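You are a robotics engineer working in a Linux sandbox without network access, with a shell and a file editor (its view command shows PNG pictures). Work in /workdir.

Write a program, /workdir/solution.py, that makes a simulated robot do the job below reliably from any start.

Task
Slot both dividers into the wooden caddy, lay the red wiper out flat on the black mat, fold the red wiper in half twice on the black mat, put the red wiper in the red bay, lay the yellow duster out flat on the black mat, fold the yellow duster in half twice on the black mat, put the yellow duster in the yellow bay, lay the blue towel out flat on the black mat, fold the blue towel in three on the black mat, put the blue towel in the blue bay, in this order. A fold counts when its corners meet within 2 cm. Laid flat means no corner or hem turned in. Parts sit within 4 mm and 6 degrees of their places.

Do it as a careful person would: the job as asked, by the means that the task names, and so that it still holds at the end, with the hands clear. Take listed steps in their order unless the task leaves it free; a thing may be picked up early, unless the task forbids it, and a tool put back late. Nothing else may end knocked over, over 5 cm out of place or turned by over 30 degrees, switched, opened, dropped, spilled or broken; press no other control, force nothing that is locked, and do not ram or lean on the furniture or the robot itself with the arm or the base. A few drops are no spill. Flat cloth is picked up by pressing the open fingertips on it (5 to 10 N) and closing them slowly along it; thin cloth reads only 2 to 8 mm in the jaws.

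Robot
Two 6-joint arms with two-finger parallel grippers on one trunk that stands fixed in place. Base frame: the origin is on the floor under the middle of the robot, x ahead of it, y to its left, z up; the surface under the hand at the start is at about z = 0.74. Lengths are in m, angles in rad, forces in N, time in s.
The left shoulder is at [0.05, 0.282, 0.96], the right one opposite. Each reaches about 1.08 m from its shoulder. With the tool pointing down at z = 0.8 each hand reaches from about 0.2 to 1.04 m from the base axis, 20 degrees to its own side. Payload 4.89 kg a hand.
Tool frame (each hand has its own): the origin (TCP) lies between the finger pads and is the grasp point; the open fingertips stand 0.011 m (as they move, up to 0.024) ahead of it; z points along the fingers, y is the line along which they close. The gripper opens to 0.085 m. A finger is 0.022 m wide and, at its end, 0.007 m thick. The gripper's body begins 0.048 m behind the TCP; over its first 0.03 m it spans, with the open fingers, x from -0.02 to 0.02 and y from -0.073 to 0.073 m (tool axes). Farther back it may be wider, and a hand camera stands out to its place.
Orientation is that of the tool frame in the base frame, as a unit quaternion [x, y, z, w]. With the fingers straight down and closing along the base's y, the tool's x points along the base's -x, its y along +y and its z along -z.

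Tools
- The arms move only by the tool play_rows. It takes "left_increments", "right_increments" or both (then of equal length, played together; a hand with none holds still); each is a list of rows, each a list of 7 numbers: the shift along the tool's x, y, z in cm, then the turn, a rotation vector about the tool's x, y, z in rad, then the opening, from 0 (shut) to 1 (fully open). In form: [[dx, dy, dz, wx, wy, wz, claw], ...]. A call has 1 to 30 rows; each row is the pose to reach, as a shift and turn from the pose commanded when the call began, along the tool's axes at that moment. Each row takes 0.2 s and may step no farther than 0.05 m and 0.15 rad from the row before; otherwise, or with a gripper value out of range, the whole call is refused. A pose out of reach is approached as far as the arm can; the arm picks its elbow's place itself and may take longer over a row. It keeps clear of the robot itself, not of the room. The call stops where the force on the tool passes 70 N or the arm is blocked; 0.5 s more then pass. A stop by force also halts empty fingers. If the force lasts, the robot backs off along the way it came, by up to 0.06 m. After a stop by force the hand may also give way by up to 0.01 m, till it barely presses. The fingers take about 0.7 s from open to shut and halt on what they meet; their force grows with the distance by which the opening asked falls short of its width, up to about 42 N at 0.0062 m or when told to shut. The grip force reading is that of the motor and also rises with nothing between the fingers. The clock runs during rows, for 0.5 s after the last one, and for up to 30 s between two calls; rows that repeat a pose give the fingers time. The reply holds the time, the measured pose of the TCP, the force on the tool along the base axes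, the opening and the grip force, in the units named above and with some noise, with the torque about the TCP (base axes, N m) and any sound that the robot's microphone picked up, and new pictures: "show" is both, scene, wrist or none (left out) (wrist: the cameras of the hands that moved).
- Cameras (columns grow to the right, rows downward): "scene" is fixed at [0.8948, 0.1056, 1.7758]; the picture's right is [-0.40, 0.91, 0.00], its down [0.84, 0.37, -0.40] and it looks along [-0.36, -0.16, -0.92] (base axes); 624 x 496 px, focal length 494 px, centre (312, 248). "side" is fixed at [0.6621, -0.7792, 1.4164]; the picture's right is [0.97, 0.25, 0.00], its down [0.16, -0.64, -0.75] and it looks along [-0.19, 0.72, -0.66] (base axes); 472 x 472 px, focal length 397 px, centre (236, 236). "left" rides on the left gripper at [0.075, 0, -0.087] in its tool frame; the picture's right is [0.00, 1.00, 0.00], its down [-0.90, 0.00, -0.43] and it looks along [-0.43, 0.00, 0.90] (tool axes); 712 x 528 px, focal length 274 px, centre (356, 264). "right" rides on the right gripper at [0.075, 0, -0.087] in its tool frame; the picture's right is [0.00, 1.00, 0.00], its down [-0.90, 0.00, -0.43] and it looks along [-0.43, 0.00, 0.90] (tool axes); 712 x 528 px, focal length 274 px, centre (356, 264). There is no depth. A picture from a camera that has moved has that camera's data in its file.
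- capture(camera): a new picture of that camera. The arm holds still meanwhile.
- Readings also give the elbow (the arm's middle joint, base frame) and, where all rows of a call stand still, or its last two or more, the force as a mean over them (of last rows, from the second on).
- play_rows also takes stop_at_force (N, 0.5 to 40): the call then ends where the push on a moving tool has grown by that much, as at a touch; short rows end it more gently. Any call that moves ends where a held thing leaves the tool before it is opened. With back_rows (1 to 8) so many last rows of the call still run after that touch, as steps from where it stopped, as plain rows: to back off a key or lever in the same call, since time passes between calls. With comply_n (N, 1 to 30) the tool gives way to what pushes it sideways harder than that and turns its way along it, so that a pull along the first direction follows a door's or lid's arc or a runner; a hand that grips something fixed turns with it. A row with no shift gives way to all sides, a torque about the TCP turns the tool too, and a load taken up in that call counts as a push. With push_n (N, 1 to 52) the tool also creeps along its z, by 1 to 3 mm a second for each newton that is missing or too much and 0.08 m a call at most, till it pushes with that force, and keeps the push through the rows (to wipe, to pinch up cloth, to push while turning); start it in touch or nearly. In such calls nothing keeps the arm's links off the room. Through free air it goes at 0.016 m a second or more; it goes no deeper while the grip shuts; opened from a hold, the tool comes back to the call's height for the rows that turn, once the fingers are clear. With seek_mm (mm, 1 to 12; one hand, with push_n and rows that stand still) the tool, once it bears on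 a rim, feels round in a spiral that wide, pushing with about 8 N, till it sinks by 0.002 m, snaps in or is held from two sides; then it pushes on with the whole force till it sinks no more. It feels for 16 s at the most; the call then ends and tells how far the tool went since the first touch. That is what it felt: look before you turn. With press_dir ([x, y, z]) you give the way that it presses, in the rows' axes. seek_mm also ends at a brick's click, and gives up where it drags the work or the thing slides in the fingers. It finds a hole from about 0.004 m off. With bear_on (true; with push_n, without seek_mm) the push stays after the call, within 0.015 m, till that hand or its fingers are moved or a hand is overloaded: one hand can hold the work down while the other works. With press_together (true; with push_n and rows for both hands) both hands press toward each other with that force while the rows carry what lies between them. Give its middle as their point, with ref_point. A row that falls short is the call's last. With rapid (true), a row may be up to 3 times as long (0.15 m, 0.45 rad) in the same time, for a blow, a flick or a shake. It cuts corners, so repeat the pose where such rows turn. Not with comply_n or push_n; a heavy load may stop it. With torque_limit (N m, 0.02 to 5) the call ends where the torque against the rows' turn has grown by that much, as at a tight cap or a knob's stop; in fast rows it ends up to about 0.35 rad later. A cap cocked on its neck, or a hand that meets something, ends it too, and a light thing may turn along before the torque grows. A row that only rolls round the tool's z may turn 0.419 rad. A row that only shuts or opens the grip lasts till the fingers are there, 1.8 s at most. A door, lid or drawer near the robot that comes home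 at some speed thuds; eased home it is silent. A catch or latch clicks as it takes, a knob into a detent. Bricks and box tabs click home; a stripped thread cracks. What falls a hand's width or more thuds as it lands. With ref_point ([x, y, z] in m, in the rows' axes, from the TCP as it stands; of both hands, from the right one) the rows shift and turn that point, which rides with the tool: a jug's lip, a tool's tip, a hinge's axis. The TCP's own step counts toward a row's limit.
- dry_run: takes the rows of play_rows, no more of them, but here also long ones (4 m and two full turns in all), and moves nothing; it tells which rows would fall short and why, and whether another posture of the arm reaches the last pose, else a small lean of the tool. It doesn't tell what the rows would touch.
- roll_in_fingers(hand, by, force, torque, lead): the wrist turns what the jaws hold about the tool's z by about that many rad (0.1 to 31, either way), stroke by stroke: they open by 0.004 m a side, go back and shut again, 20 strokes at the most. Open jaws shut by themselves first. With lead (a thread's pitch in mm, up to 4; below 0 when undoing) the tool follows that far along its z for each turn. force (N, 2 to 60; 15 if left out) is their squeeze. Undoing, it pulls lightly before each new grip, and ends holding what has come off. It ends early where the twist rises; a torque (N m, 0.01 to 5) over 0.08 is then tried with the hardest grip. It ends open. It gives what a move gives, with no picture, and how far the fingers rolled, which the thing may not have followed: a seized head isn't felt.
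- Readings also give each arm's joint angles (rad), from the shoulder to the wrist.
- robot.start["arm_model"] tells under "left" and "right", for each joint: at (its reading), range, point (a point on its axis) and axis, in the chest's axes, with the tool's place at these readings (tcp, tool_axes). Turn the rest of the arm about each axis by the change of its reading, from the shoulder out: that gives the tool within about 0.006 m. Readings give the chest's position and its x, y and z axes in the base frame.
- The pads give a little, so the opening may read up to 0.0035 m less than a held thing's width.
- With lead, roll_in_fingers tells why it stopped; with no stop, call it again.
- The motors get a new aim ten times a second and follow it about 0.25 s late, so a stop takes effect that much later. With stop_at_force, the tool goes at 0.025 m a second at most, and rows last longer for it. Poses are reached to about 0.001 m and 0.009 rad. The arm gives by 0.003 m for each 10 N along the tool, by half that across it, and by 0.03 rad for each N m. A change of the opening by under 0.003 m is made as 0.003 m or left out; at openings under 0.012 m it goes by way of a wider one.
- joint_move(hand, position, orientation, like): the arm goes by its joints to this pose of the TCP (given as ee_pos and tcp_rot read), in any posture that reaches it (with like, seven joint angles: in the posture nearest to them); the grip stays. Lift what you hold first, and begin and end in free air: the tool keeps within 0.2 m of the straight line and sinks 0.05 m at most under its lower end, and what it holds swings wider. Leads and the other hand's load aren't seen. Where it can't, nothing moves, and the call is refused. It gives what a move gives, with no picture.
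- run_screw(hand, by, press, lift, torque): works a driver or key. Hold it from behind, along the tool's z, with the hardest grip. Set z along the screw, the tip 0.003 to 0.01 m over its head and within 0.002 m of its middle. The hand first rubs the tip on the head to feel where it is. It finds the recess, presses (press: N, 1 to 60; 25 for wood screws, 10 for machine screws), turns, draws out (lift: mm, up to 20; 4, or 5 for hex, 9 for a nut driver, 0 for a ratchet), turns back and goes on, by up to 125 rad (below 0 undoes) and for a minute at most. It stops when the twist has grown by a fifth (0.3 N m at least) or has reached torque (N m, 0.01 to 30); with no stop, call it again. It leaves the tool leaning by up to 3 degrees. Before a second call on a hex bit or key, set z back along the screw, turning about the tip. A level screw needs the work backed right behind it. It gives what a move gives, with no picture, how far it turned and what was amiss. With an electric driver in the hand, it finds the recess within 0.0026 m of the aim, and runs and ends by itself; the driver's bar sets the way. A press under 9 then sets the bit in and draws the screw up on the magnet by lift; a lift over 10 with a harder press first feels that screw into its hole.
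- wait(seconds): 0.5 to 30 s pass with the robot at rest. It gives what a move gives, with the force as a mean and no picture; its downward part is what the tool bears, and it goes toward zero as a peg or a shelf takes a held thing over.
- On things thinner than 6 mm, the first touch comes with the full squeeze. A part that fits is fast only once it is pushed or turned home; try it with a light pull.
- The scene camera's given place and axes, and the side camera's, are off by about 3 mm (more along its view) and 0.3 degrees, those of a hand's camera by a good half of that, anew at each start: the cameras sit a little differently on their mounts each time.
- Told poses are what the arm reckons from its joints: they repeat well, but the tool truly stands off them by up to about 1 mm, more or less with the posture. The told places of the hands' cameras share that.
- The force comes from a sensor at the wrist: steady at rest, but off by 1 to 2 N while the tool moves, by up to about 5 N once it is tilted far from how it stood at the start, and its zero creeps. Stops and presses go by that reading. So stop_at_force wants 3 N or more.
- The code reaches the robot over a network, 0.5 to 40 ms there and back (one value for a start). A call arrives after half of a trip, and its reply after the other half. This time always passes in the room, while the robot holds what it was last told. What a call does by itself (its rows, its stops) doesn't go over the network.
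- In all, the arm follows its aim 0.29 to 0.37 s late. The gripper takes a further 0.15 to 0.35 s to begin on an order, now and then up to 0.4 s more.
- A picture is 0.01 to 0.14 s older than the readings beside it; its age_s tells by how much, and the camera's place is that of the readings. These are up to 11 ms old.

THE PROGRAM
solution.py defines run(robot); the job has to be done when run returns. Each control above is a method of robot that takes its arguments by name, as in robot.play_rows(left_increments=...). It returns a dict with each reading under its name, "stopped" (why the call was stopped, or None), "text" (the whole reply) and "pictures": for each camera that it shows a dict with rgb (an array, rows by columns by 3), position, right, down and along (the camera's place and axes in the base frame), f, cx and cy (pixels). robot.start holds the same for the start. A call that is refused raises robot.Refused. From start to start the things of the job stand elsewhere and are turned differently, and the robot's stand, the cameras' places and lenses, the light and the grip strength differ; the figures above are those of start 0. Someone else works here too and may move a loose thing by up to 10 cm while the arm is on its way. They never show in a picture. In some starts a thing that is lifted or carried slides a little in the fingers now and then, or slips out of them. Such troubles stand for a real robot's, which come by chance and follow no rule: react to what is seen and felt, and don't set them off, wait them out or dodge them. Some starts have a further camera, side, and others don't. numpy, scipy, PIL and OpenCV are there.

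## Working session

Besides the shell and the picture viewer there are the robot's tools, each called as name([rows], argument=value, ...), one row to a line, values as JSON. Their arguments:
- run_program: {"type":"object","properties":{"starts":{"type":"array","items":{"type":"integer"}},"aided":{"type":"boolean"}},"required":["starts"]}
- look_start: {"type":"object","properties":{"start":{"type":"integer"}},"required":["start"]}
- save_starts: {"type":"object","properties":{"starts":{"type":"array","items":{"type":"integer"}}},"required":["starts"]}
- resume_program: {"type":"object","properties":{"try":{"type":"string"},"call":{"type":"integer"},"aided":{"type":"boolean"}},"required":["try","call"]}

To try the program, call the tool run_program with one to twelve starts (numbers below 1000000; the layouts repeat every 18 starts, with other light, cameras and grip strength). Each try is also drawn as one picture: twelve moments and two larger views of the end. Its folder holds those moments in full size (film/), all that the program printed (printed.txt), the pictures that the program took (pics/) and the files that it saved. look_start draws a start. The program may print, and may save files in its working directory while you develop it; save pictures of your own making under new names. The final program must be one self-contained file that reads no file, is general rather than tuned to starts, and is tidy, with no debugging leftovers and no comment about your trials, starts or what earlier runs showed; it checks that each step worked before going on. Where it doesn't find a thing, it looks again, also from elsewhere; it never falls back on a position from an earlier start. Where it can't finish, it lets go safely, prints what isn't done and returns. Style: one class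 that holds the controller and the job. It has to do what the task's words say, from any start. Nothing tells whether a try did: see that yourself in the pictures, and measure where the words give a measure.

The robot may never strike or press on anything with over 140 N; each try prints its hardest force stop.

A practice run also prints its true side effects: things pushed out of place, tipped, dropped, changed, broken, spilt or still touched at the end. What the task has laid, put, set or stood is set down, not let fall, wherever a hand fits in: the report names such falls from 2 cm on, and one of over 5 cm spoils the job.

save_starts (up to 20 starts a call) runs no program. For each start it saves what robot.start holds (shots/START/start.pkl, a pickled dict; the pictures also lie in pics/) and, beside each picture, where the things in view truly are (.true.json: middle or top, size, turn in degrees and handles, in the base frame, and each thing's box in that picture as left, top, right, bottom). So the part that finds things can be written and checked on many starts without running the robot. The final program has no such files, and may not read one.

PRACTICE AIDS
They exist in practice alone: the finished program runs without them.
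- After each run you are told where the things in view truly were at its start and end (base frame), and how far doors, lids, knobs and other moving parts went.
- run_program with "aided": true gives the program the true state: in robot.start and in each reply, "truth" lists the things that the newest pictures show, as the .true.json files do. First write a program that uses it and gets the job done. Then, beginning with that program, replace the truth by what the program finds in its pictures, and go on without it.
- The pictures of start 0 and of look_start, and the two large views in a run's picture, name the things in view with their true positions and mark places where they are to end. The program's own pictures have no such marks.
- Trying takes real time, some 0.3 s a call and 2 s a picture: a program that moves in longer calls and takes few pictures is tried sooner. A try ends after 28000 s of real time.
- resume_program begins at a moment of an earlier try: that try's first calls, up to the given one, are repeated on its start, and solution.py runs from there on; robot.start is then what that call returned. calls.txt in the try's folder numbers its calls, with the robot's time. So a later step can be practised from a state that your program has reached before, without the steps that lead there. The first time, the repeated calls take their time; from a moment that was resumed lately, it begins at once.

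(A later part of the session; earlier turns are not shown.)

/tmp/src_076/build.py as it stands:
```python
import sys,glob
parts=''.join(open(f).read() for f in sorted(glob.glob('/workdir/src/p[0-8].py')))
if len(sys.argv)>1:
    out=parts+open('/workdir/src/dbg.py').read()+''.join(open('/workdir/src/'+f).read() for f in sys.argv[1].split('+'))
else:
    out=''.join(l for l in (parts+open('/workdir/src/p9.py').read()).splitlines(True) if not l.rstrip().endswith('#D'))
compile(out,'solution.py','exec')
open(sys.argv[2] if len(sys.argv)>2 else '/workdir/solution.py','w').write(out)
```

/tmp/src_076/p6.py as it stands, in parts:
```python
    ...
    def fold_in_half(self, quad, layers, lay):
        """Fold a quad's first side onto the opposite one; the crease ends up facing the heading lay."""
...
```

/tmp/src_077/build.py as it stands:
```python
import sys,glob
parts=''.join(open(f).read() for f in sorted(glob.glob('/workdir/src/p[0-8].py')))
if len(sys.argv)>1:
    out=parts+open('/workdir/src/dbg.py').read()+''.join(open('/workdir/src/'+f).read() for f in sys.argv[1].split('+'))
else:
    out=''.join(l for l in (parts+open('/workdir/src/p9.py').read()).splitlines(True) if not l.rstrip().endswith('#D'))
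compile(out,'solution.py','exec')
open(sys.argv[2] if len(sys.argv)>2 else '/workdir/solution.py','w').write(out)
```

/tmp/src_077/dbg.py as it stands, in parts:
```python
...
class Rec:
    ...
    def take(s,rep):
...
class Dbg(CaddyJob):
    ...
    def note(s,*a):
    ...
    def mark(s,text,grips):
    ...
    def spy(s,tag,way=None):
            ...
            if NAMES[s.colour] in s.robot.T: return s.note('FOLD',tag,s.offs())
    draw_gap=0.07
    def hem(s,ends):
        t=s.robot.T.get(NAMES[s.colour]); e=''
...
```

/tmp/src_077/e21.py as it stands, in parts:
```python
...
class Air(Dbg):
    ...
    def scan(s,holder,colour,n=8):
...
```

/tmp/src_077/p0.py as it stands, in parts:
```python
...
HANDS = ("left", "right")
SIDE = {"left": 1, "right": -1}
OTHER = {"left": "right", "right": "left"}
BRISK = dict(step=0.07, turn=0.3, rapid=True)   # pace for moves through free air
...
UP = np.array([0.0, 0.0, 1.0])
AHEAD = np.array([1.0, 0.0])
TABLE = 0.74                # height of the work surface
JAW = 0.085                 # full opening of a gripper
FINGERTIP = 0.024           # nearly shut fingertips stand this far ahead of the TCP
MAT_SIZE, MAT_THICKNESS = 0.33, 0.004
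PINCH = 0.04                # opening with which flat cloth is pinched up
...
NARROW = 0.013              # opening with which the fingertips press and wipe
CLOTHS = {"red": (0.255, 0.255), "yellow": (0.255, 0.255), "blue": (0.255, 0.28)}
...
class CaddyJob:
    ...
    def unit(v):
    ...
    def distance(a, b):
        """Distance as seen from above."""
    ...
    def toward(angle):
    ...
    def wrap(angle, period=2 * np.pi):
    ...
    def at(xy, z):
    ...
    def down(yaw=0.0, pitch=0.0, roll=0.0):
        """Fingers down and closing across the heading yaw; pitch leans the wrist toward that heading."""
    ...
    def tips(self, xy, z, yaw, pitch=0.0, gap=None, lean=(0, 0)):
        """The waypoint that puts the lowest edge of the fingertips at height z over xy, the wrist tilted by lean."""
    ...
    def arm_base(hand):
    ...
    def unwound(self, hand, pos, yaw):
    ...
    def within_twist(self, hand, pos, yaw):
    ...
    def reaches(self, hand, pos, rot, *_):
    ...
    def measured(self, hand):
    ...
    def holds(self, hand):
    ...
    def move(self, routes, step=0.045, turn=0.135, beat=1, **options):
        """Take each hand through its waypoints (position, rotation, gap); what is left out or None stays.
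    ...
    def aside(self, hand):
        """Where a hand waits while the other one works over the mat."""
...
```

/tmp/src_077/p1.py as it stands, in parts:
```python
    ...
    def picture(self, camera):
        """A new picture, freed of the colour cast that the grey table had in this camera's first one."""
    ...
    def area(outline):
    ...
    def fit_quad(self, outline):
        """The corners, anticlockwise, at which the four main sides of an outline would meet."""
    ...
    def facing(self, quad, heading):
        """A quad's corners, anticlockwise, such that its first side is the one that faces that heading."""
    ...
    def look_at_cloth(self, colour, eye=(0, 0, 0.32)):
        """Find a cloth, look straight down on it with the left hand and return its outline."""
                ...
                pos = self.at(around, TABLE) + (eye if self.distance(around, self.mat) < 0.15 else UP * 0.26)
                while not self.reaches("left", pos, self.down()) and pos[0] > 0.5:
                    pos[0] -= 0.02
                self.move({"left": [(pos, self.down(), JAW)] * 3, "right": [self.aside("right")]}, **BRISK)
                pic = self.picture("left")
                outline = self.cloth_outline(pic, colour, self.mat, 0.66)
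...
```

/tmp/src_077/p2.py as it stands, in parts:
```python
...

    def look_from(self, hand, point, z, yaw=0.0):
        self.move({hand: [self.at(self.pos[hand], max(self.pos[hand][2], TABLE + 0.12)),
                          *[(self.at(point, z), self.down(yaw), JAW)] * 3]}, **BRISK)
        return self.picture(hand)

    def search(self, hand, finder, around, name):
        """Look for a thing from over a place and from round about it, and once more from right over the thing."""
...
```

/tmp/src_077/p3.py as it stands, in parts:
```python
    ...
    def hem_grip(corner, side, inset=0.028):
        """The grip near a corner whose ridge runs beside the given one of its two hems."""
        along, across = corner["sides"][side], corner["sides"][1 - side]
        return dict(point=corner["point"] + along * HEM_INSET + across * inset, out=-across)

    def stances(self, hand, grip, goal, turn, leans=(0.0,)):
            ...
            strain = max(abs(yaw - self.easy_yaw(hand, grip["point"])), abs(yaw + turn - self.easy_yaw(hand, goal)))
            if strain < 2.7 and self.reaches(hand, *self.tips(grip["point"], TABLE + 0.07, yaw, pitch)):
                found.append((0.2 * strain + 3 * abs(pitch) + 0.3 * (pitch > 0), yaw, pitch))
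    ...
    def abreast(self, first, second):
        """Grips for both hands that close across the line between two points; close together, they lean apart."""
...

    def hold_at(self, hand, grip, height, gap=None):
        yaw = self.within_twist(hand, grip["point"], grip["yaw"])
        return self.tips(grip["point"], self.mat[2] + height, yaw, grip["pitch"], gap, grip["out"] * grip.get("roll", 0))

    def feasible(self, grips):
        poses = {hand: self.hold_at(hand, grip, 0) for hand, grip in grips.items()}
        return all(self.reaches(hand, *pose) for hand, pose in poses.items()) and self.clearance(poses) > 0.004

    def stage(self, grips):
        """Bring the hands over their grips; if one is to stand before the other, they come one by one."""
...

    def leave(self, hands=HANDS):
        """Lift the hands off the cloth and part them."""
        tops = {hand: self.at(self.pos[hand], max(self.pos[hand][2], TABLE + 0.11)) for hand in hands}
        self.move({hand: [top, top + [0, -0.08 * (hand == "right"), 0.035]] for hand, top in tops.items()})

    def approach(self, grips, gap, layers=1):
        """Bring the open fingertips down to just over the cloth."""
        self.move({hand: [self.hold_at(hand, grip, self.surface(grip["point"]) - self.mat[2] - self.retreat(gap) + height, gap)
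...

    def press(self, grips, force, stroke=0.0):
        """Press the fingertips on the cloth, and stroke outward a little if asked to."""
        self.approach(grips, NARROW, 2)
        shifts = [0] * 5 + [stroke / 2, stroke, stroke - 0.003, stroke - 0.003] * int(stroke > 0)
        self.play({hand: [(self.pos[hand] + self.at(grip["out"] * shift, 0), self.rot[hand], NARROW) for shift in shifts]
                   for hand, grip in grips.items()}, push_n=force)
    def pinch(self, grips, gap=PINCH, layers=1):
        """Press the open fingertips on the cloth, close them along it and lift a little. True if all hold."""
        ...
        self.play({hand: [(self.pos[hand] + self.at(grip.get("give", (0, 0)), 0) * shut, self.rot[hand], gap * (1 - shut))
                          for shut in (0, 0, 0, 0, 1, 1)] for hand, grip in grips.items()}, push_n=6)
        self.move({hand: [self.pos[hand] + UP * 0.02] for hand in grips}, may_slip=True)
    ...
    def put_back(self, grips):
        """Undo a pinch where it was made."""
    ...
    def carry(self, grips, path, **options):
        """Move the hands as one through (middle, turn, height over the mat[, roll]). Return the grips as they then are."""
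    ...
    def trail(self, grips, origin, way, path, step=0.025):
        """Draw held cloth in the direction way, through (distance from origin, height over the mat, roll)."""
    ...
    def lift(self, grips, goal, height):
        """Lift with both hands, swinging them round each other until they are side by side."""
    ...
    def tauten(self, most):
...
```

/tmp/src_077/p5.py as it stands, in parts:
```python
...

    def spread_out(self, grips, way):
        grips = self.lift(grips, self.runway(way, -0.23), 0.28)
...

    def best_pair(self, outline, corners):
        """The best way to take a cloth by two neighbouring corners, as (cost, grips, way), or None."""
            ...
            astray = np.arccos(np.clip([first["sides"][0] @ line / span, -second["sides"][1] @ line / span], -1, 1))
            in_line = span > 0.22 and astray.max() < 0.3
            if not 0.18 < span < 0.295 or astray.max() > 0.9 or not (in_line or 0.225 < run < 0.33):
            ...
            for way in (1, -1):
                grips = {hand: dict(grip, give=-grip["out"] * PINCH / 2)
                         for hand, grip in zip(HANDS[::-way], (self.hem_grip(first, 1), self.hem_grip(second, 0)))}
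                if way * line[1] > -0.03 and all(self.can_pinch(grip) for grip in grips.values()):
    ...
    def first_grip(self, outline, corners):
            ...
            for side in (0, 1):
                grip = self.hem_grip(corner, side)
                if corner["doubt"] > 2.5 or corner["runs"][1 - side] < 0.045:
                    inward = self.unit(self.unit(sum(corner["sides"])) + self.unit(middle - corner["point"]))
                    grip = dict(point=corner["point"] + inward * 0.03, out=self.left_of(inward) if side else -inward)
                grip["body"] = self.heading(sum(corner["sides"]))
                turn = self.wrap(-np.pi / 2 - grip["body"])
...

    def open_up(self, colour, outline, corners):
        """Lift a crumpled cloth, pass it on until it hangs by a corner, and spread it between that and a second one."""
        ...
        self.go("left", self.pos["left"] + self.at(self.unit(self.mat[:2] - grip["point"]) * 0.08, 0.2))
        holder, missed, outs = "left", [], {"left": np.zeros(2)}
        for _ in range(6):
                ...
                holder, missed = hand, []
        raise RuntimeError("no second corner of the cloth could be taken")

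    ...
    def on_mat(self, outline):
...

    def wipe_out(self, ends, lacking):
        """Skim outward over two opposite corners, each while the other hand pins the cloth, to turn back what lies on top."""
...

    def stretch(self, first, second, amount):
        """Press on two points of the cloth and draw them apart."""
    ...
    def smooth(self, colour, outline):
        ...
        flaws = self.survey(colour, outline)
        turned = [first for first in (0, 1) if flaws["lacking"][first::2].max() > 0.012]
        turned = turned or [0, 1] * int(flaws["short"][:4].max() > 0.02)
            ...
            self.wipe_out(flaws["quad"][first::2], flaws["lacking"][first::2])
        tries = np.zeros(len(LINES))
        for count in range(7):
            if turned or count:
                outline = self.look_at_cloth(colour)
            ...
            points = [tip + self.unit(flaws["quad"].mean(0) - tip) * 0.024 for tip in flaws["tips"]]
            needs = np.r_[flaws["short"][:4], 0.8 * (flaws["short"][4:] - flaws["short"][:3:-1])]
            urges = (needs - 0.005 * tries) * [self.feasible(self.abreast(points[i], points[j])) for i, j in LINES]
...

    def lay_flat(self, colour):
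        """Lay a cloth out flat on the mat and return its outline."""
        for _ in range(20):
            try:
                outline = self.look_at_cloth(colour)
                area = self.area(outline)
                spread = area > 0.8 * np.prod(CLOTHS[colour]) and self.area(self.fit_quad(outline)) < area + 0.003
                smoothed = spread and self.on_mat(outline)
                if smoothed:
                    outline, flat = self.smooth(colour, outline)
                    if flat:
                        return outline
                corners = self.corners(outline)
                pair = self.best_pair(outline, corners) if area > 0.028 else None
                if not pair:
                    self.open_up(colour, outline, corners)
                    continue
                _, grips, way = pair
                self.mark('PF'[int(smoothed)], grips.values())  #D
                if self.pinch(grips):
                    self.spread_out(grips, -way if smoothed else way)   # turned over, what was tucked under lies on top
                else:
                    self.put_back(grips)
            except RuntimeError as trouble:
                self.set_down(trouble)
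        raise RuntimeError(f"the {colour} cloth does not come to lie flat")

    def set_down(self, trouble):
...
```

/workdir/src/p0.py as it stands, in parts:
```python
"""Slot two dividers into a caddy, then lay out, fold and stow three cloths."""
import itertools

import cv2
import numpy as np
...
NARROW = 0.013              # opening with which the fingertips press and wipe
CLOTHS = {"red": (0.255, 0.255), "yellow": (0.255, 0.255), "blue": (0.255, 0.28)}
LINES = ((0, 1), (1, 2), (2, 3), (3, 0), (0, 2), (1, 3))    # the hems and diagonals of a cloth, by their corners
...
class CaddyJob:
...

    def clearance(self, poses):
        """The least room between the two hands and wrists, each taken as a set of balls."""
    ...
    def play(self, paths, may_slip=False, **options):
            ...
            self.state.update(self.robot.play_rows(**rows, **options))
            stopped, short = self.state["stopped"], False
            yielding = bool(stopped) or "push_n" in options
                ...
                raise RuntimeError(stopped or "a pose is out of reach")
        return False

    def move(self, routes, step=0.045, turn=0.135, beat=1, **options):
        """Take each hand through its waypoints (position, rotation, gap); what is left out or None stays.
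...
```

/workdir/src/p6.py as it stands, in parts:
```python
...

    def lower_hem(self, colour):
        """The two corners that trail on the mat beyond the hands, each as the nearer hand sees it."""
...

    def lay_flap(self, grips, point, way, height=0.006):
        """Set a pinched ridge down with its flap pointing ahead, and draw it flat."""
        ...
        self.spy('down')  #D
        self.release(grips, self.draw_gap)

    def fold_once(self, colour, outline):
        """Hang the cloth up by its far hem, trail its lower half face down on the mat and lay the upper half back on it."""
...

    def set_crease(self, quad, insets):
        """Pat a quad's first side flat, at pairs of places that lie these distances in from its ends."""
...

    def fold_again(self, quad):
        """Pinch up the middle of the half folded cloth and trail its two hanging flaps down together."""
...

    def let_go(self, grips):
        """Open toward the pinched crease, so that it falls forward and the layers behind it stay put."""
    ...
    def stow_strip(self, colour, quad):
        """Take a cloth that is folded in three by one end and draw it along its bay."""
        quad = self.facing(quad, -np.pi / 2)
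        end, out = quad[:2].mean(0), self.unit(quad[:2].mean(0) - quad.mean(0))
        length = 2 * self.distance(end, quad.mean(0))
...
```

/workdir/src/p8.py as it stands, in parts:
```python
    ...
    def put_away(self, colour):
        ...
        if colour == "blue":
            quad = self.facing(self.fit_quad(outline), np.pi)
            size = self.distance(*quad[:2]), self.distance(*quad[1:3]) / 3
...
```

```bash
cd /workdir; python3 - <<'E'
import sys; sys.path.insert(0,'dev')
from ed import sub
sub('p0.py','import itertools\n','import itertools\nimport re\n',
'"blue": (0.255, 0.28)','"blue": (0.255, 0.276)',
('            stopped, short = self.state["stopped"], False','        return False\n\n    def move'),
'''            stopped, short = self.state["stopped"] or "", False
            yielding, row = bool(stopped) or "push_n" in options, re.search(r"row (\\d+)", stopped)
            last = min(first + (int(row[1]) if row else 30), count) - 1
            for hand, path in paths.items():
                self.pos[hand], self.rot[hand], self.gap[hand] = path[last]
                pos, rot = self.measured(hand)
                shift, turn = np.linalg.norm(pos - self.pos[hand]), (rot * self.rot[hand].inv()).magnitude()
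                short |= shift > 0.03 or turn > 0.14
                if yielding or hand in self.unsure or shift > 0.003:
                    self.pos[hand] = pos
                if turn > 0.03:
                    self.rot[hand] = rot
                (self.unsure.add if yielding else self.unsure.discard)(hand)
            if "left the tool" in stopped:
                if not may_slip and any(self.gap[hand] == 0 and not self.holds(hand) for hand in paths):
                    raise RuntimeError("something slipped out of the fingers")
                return self.move({hand: path[last:] for hand, path in paths.items()}, may_slip=may_slip, **options)
            if stopped and "stop_at_force" in options:
                return True
            if stopped or (short and "push_n" not in options):
                raise RuntimeError(stopped or "a pose is out of reach")
''')
sub('p2.py',('    def look_from(','    def search'),
'''    def look_from(self, hand, point, z, yaw=0.0):
        self.move({hand: [self.at(self.pos[hand], max(self.pos[hand][2], TABLE + 0.12)),
                          *[(self.nearest(hand, self.at(point, z)), self.down(yaw), JAW)] * 3]}, **BRISK)
        return self.picture(hand)

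''')
sub('p0.py','    def clearance(self','''    def nearest(self, hand, pos):
        """The place nearest to pos that a hand reaches with its fingers down."""
        inward = self.at(self.unit((self.arm_base(hand) - pos)[:2]), 0)
        places = (pos + inward * shift for shift in sorted(np.arange(-0.2, 0.6, 0.01), key=abs))
        return next((place for place in (pos, *places) if self.reaches(hand, place, self.down())), pos)

    def clearance(self''')
sub('p1.py',('                while not self.reaches("left", pos','                pic = self.picture("left")'),
'''                self.move({"left": [(self.nearest("left", pos), self.down(), JAW)] * 3, "right": [self.aside("right")]}, **BRISK)
''')
sub('p3.py',
'''            if strain < 2.7 and self.reaches(hand, *self.tips(grip["point"], TABLE + 0.07, yaw, pitch)):''',
'''            if strain < 2.7 and all(self.reaches(hand, *self.tips(grip["point"], TABLE + z, yaw, pitch)) for z in (0, 0.07)):''',
('    def hold_at(','    def feasible'),
'''    def hold_at(self, hand, grip, height, gap=None):
        """The waypoint for a grip at a height over the mat; the wrist leans further where the reach asks for it."""
        yaw, lean = self.within_twist(hand, grip["point"], grip["yaw"]), grip["out"] * grip.get("roll", 0)
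        poses = [self.tips(grip["point"], self.mat[2] + height, yaw, grip["pitch"] + more, gap, lean)
                 for more in (0, -0.1, 0.1, -0.2, 0.2, -0.3, 0.3)]
        return next((pose for pose in poses if self.reaches(hand, *pose)), poses[0])

''',
('    def leave(','    def approach'),
'''    def leave(self, hands=HANDS):
        """Lift the hands off the cloth, open them so that none of it stays wedged, and part them."""
        tops = {hand: self.at(self.pos[hand], max(self.pos[hand][2], TABLE + 0.11)) for hand in hands}
        self.move({hand: [(self.pos[hand] + UP * 0.015, None, max(self.gap[hand], 0.034))] * 3
                   + [top, top + [0, -0.08 * (hand == "right"), 0.035]] for hand, top in tops.items()})

''',
'''    def press(self, grips, force, stroke=0.0):''','''    def press(self, grips, force, stroke=0.0, gap=NARROW):''',
'''        self.approach(grips, NARROW, 2)''','''        self.approach(grips, gap, 2)''',
'''self.rot[hand], NARROW) for shift''','''self.rot[hand], gap) for shift''',
'''for hand, grip in grips.items()}, push_n=6)''','''for hand, grip in grips.items()}, True, push_n=6)''',
)
sub('p5.py',
('    def spread_out(','    def best_pair'),
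'''    def rock(self, grips, upper):
        """Let the cloth hang from one hand for a moment, so that a flap that is folded along its diagonal falls open."""
        middle, half = np.mean(list(self.pos.values()), 0) - UP * FINGERTIP, self.distance(*self.pos.values()) / 2 - 0.002
        routes = {hand: [] for hand in HANDS}
        for tilt, (hand, grip) in itertools.product((0.45, 0.9, 0.9, 0.9, 0.9, 0.45, 0), grips.items()):
            out, lower = np.array([0, SIDE[hand]]), hand != upper
            point, z = middle[:2] + out * half * np.cos(tilt), middle[2] + half * np.sin(tilt) * (1.4 - 2 * lower)
            routes[hand].append(self.tips(point, z, self.within_twist(hand, point, grip["yaw"]), grip["pitch"], None,
                                          out * tilt * 0.5 * lower))
        self.move(routes, may_slip=True, **BRISK)

    def spread_out(self, grips, way, upper=None):
        grips = self.lift(grips, self.runway(way, -0.23) if upper is None else self.mat[:2] + AHEAD * 0.05, 0.28)
        self.tauten(max(0.28 - self.distance(*self.pos.values()), 0.02))
        if upper:
            self.rock(grips, upper)
        self.drag_down(grips, way)

''',
'in_line = span > 0.22 and','in_line = span > 0.205 and',
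'''                grip["body"] = self.heading(sum(corner["sides"]))''','''                grip["body"] = self.heading(sum(corner["sides"]))''',
('        holder, missed, outs = "left"','        raise RuntimeError("no second corner'),
'''        holder, missed = "left", []
        for _ in range(6):
            views, hand = self.scan(colour, holder), OTHER[holder]
            lowest, shoulder = self.lowest_tip(views), self.best_shoulder(views, missed)
            by_corner = lowest["point"][2] < -0.29 and shoulder and len(missed) < 2
            target = shoulder if by_corner else lowest
            if not self.nip(holder, target):
                missed.append(target["point"])
            if self.holds(hand):
                if by_corner and self.holds(holder):
                    return self.lay_down(hand, grip)
                self.move({holder: [(None, None, 0.06), self.pos[holder] + [0, SIDE[holder] * 0.06, 0.06]]})
                holder, missed, grip = hand, [], None
''',
'    def open_up(','''    def lay_down(self, second, pinched):
        """Lay down a cloth that the second hand has just taken in the air, face up if the left hand still has its pinch."""
        yaws = {hand: self.unwound(hand, self.pos[hand], self.yaw(self.rot[hand])) for hand in HANDS}
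        body = pinched["body"] + yaws["left"] - pinched["yaw"] if pinched else 0
        way = -1 if np.cos(body) > 0 else 1
        grips = {hand: dict(yaw=yaw - self.wrap(yaw - np.pi / 2, np.pi), pitch=0.0, out=AHEAD * way) for hand, yaw in yaws.items()}
        if pinched:
            yaw = yaws["left"] + self.wrap(self.heading([-way, -1]) - body)
            grips["left"].update(yaw=yaw, out=self.toward(self.heading(pinched["out"]) + yaw - pinched["yaw"]) * ("give" in pinched))
        self.tag += f' b{np.degrees(self.wrap(body + np.pi / 2)):.0f}' * bool(pinched)  #D
        self.rock(grips, second)
        self.drag_down(grips, way)

    def open_up(''',
'''                grip = self.hem_grip(corner, side)
                if corner''','''                grip = self.hem_grip(corner, side)
                if corner''',
'''                grips = {hand: dict(grip, give=-grip["out"] * PINCH / 2)
                         for hand, grip in zip(HANDS[::-way], (self.hem_grip(first, 1), self.hem_grip(second, 0)))}''',
'''                grips = dict(zip(HANDS[::-way], (self.hem_grip(first, 1), self.hem_grip(second, 0))))''',
('    def wipe_out(','    def stretch'),
'''    def wipe_out(self, pin, start, end):
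        """Pin the cloth with one hand and skim over it with the other, to turn back a flap that lies on top."""
        grips = self.abreast(pin, start)
        wiper = min(HANDS, key=lambda hand: self.distance(grips[hand]["point"], start))
        if not self.feasible(grips) or end[1] < self.mat[1] - MAT_SIZE / 2 - 0.005:
            return
        self.stage(grips)
        self.press({OTHER[wiper]: grips[OTHER[wiper]]}, 4, gap=PINCH)
        self.move({wiper: [self.hold_at(wiper, grips[wiper], height, 0.002) for height in (0.06, 0.06, 0.02, 0.008)]})
        self.move({wiper: [self.hold_at(wiper, dict(grips[wiper], point=point), 0.005) for point in (start, end)]},
                  step=0.02, stop_at_force=5)
        self.leave()

''',
('        turned = [first for first in (0, 1)','        tries = np.zeros'),
'''        quad, middle, wipes = flaws["quad"], flaws["quad"].mean(0), []
        for i, (corner, lacking) in enumerate(zip(quad, flaws["lacking"])):
            inward = self.unit(middle - corner)
            if lacking > 0.012:
                wipes.append((middle + inward * 0.1, corner + inward * min(2 * lacking + 0.03, 0.11), corner - inward * 0.012))
            if flaws["short"][i % 2:4:2].min() > 0.026:
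                along = self.unit(quad[(i + 1) % 4] - corner)
                for share in (0.12, 0.88):
                    edge = corner + share * (quad[i - 1] - corner)
                    wipes.append((edge + along * 0.19, edge + along * 0.055, edge - along * 0.03))
        for wipe in wipes:
            self.note('ACT', 'W')  #D
            self.wipe_out(*wipe)
''',
'if turned or count:','if wipes or count:',
'''0.8 * (flaws["short"][4:] - flaws["short"][:3:-1])]''','''flaws["short"][4:] - flaws["short"][:3:-1] + 0.002]''',
('    def lay_flat(','            except RuntimeError as trouble'),
'''    def lay_flat(self, colour):
        """Lay a cloth out flat on the mat and return its outline."""
        before = 0      # the share of the cloth that showed when it was last taken by two corners
        for _ in range(20):
            try:
                outline = self.look_at_cloth(colour)
                share = self.area(outline) / np.prod(CLOTHS[colour])
                smoothed = share > 0.8 and self.area(self.fit_quad(outline)) < self.area(outline) + 0.003 and self.on_mat(outline)
                if smoothed:
                    outline, flat = self.smooth(colour, outline)
                    if flat:
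                        return outline
                corners = self.corners(outline)
                pair = self.best_pair(outline, corners) if share > max(0.42, min(before + 0.06, 0.72)) else None
                before = share if pair else 0
                if not pair:
                    self.open_up(colour, outline, corners)
                    continue
                _, grips, way = pair
                flip = smoothed and self.survey(colour, outline)["lacking"].max() > 0.012
                self.mark('PF'[int(flip)], grips.values())  #D
                if self.pinch(grips):
                    upper = min(HANDS, key=lambda hand: self.distance(grips[hand]["point"], outline.mean(0)))
                    self.spread_out(grips, -way if flip else way, upper if share < 0.78 else None)
                else:
                    self.put_back(grips)
''')
sub('p6.py',
('    def lower_hem(','    def lay_flap'),'',
('    def fold_once(','    def set_crease'),'',
'self.draw_gap','0.07',
('    def fold_again(','    def let_go'),
'''    def fold_in_half(self, quad, layers):
        """Pinch up the cloth's middle line, which runs like the quad's first side, and trail its two flaps down together."""
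        grips = self.ridge_grips(quad, 0.5, 0.014)
        self.take(grips, 0.056, layers)
        if layers == 1:
            turn, start = self.wrap(np.pi / 2 - self.heading(grips["left"]["point"] - grips["right"]["point"])), self.middle(grips)
            grips = self.carry({hand: dict(grip, out=AHEAD) for hand, grip in grips.items()},
                               [(start - AHEAD * 0.03, turn, 0.06, -0.2), (self.mat[:2] - AHEAD * 0.1, turn, 0.1, -0.2),
                                (self.mat[:2] - AHEAD * 0.13, turn, 0.14, 0)])
            self.tauten(0.02)
        else:
            grips = self.lift(grips, self.mat[:2] - AHEAD * 0.13, 0.14)
        self.spy('air')  #D
        roll = 0.7 - 0.2 * layers
        path = ((-0.13, 0.12, roll), (-0.06, 0.092, roll), (-0.01, 0.07, roll), (0.04, 0.035, 0.35), (0.07, 0.008, 0.3), (0.1, 0.005, 0.3))
        self.let_go(self.trail(grips, self.mat[:2], AHEAD, path))

    def fold_in_three(self, quad):
        """Pinch up the line a third of the way in from a quad's first side and lay it on the opposite side."""
        grips = self.ridge_grips(quad, 1 / 3, 0.025)
        self.take(grips, 0.054)
        start, end = self.middle(grips), quad[2:].mean(0)
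        way, reach = self.unit(end - start), self.distance(start, end) / 2 - 0.014
        path = [(reach * (1 - np.cos(angle)), 0.008 + 0.06 * np.sin(angle), 0.1 * angle) for angle in np.linspace(0, np.pi, 9)[2:]]
        self.let_go(self.trail(grips, start, way, path, step=0.02))

''')
sub('p8.py',
('            quad = self.facing(self.fit_quad(outline), np.pi)',None),
'''            quad = max((self.facing(self.fit_quad(outline), heading) for heading in (np.pi, -np.pi / 2)),
                       key=lambda quad: self.distance(*quad[:2]) + self.distance(*quad[2:]))
            heading = self.heading(quad[0] - quad[3])
            size = (CLOTHS[colour][1], side / 3)[::1 if np.cos(heading) < -0.7 else -1]
            self.fold_in_three(quad)
            self.set_crease(self.facing(self.folded(colour, size), heading), [(0.02, 0.02)])
            self.stow_strip(colour, self.folded(colour, size))
        else:
            self.fold_in_half(self.facing(self.fit_quad(outline), 0), 1)
            self.set_crease(self.folded(colour, (side, side / 2)), [(0.02, 0.088), (0.088, 0.02)])
            self.fold_in_half(self.facing(self.folded(colour, (side, side / 2)), np.pi / 2), 2)
            self.stow_packet(colour, self.folded(colour, (side / 2, side / 2)))
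''')
sub('p6.py','''        quad = self.facing(quad, -np.pi / 2)
        end, out''','''        quad = quad if self.distance(*quad[:2]) < self.distance(*quad[1:3]) else self.facing(quad, -np.pi / 2)
        end, out''')
sub('dbg.py','    draw_gap=0.07\n','')
E
sh dev/v.sh e77.py "CAP=1330" "DIV=lambda k:1" "ORDER=lambda k:np.roll(list(NAMES),-(k%3)).tolist()"; sed -i 's/return dict(point=corner\["point"\] + along \* HEM_INSET + across \* inset, out=-across)/return dict(point=corner["point"] + along * HEM_INSET + across * inset, out=-across, give=across * PINCH \/ 2)/' src/p3.py;  sh dev/v.sh e77.py "CAP=1330" "DIV=lambda k:1" "ORDER=lambda k:np.roll(list(NAMES),-(k%3)).tolist()"; for k in 7 17 12 0; do python3 src/fake.py $k 2>&1 | tail -20; done
```

```text
7 651 S; Sh247; W; F; W; s1:10; s5:12; s0:14; S; Sh248; W; F; W; S; Sh247; W; F; W; s5:11 {'reach right wipe_out/leave'}
17 666 S; Sh247; W; F; W; s4:27; s5:9; S; Sh247; W; F; W; S; Sh247; W; F; W; s4:8; s5:10; s3:8 {'reach left drag_down/release'}
12 690 S; Sh247; W; F; W; s5:9; S; Sh247; W; F; W; s5:18; s2:11; s4:7; S; Sh247; W; F; W; s4:7; s4:14; s3:8 {'reach left stow_packet/let_go', 'reach left let_go/leave'}
0 679 S; Sh247; W; F; W; s4:8; S; Sh247; W; F; W; s4:10; s4:13; S; Sh247; W; F; W; s5:13; s5:19; s3:10 {'reach left drag_down/release', 'reach left release/rise'}
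```

```bash
cd /workdir; sh dev/v.sh e77.py "CAP=250" "DIV=lambda k:0" "ORDER=lambda k:np.roll(list(NAMES),-(k%3)).tolist()"
```

```text
(no output)
```

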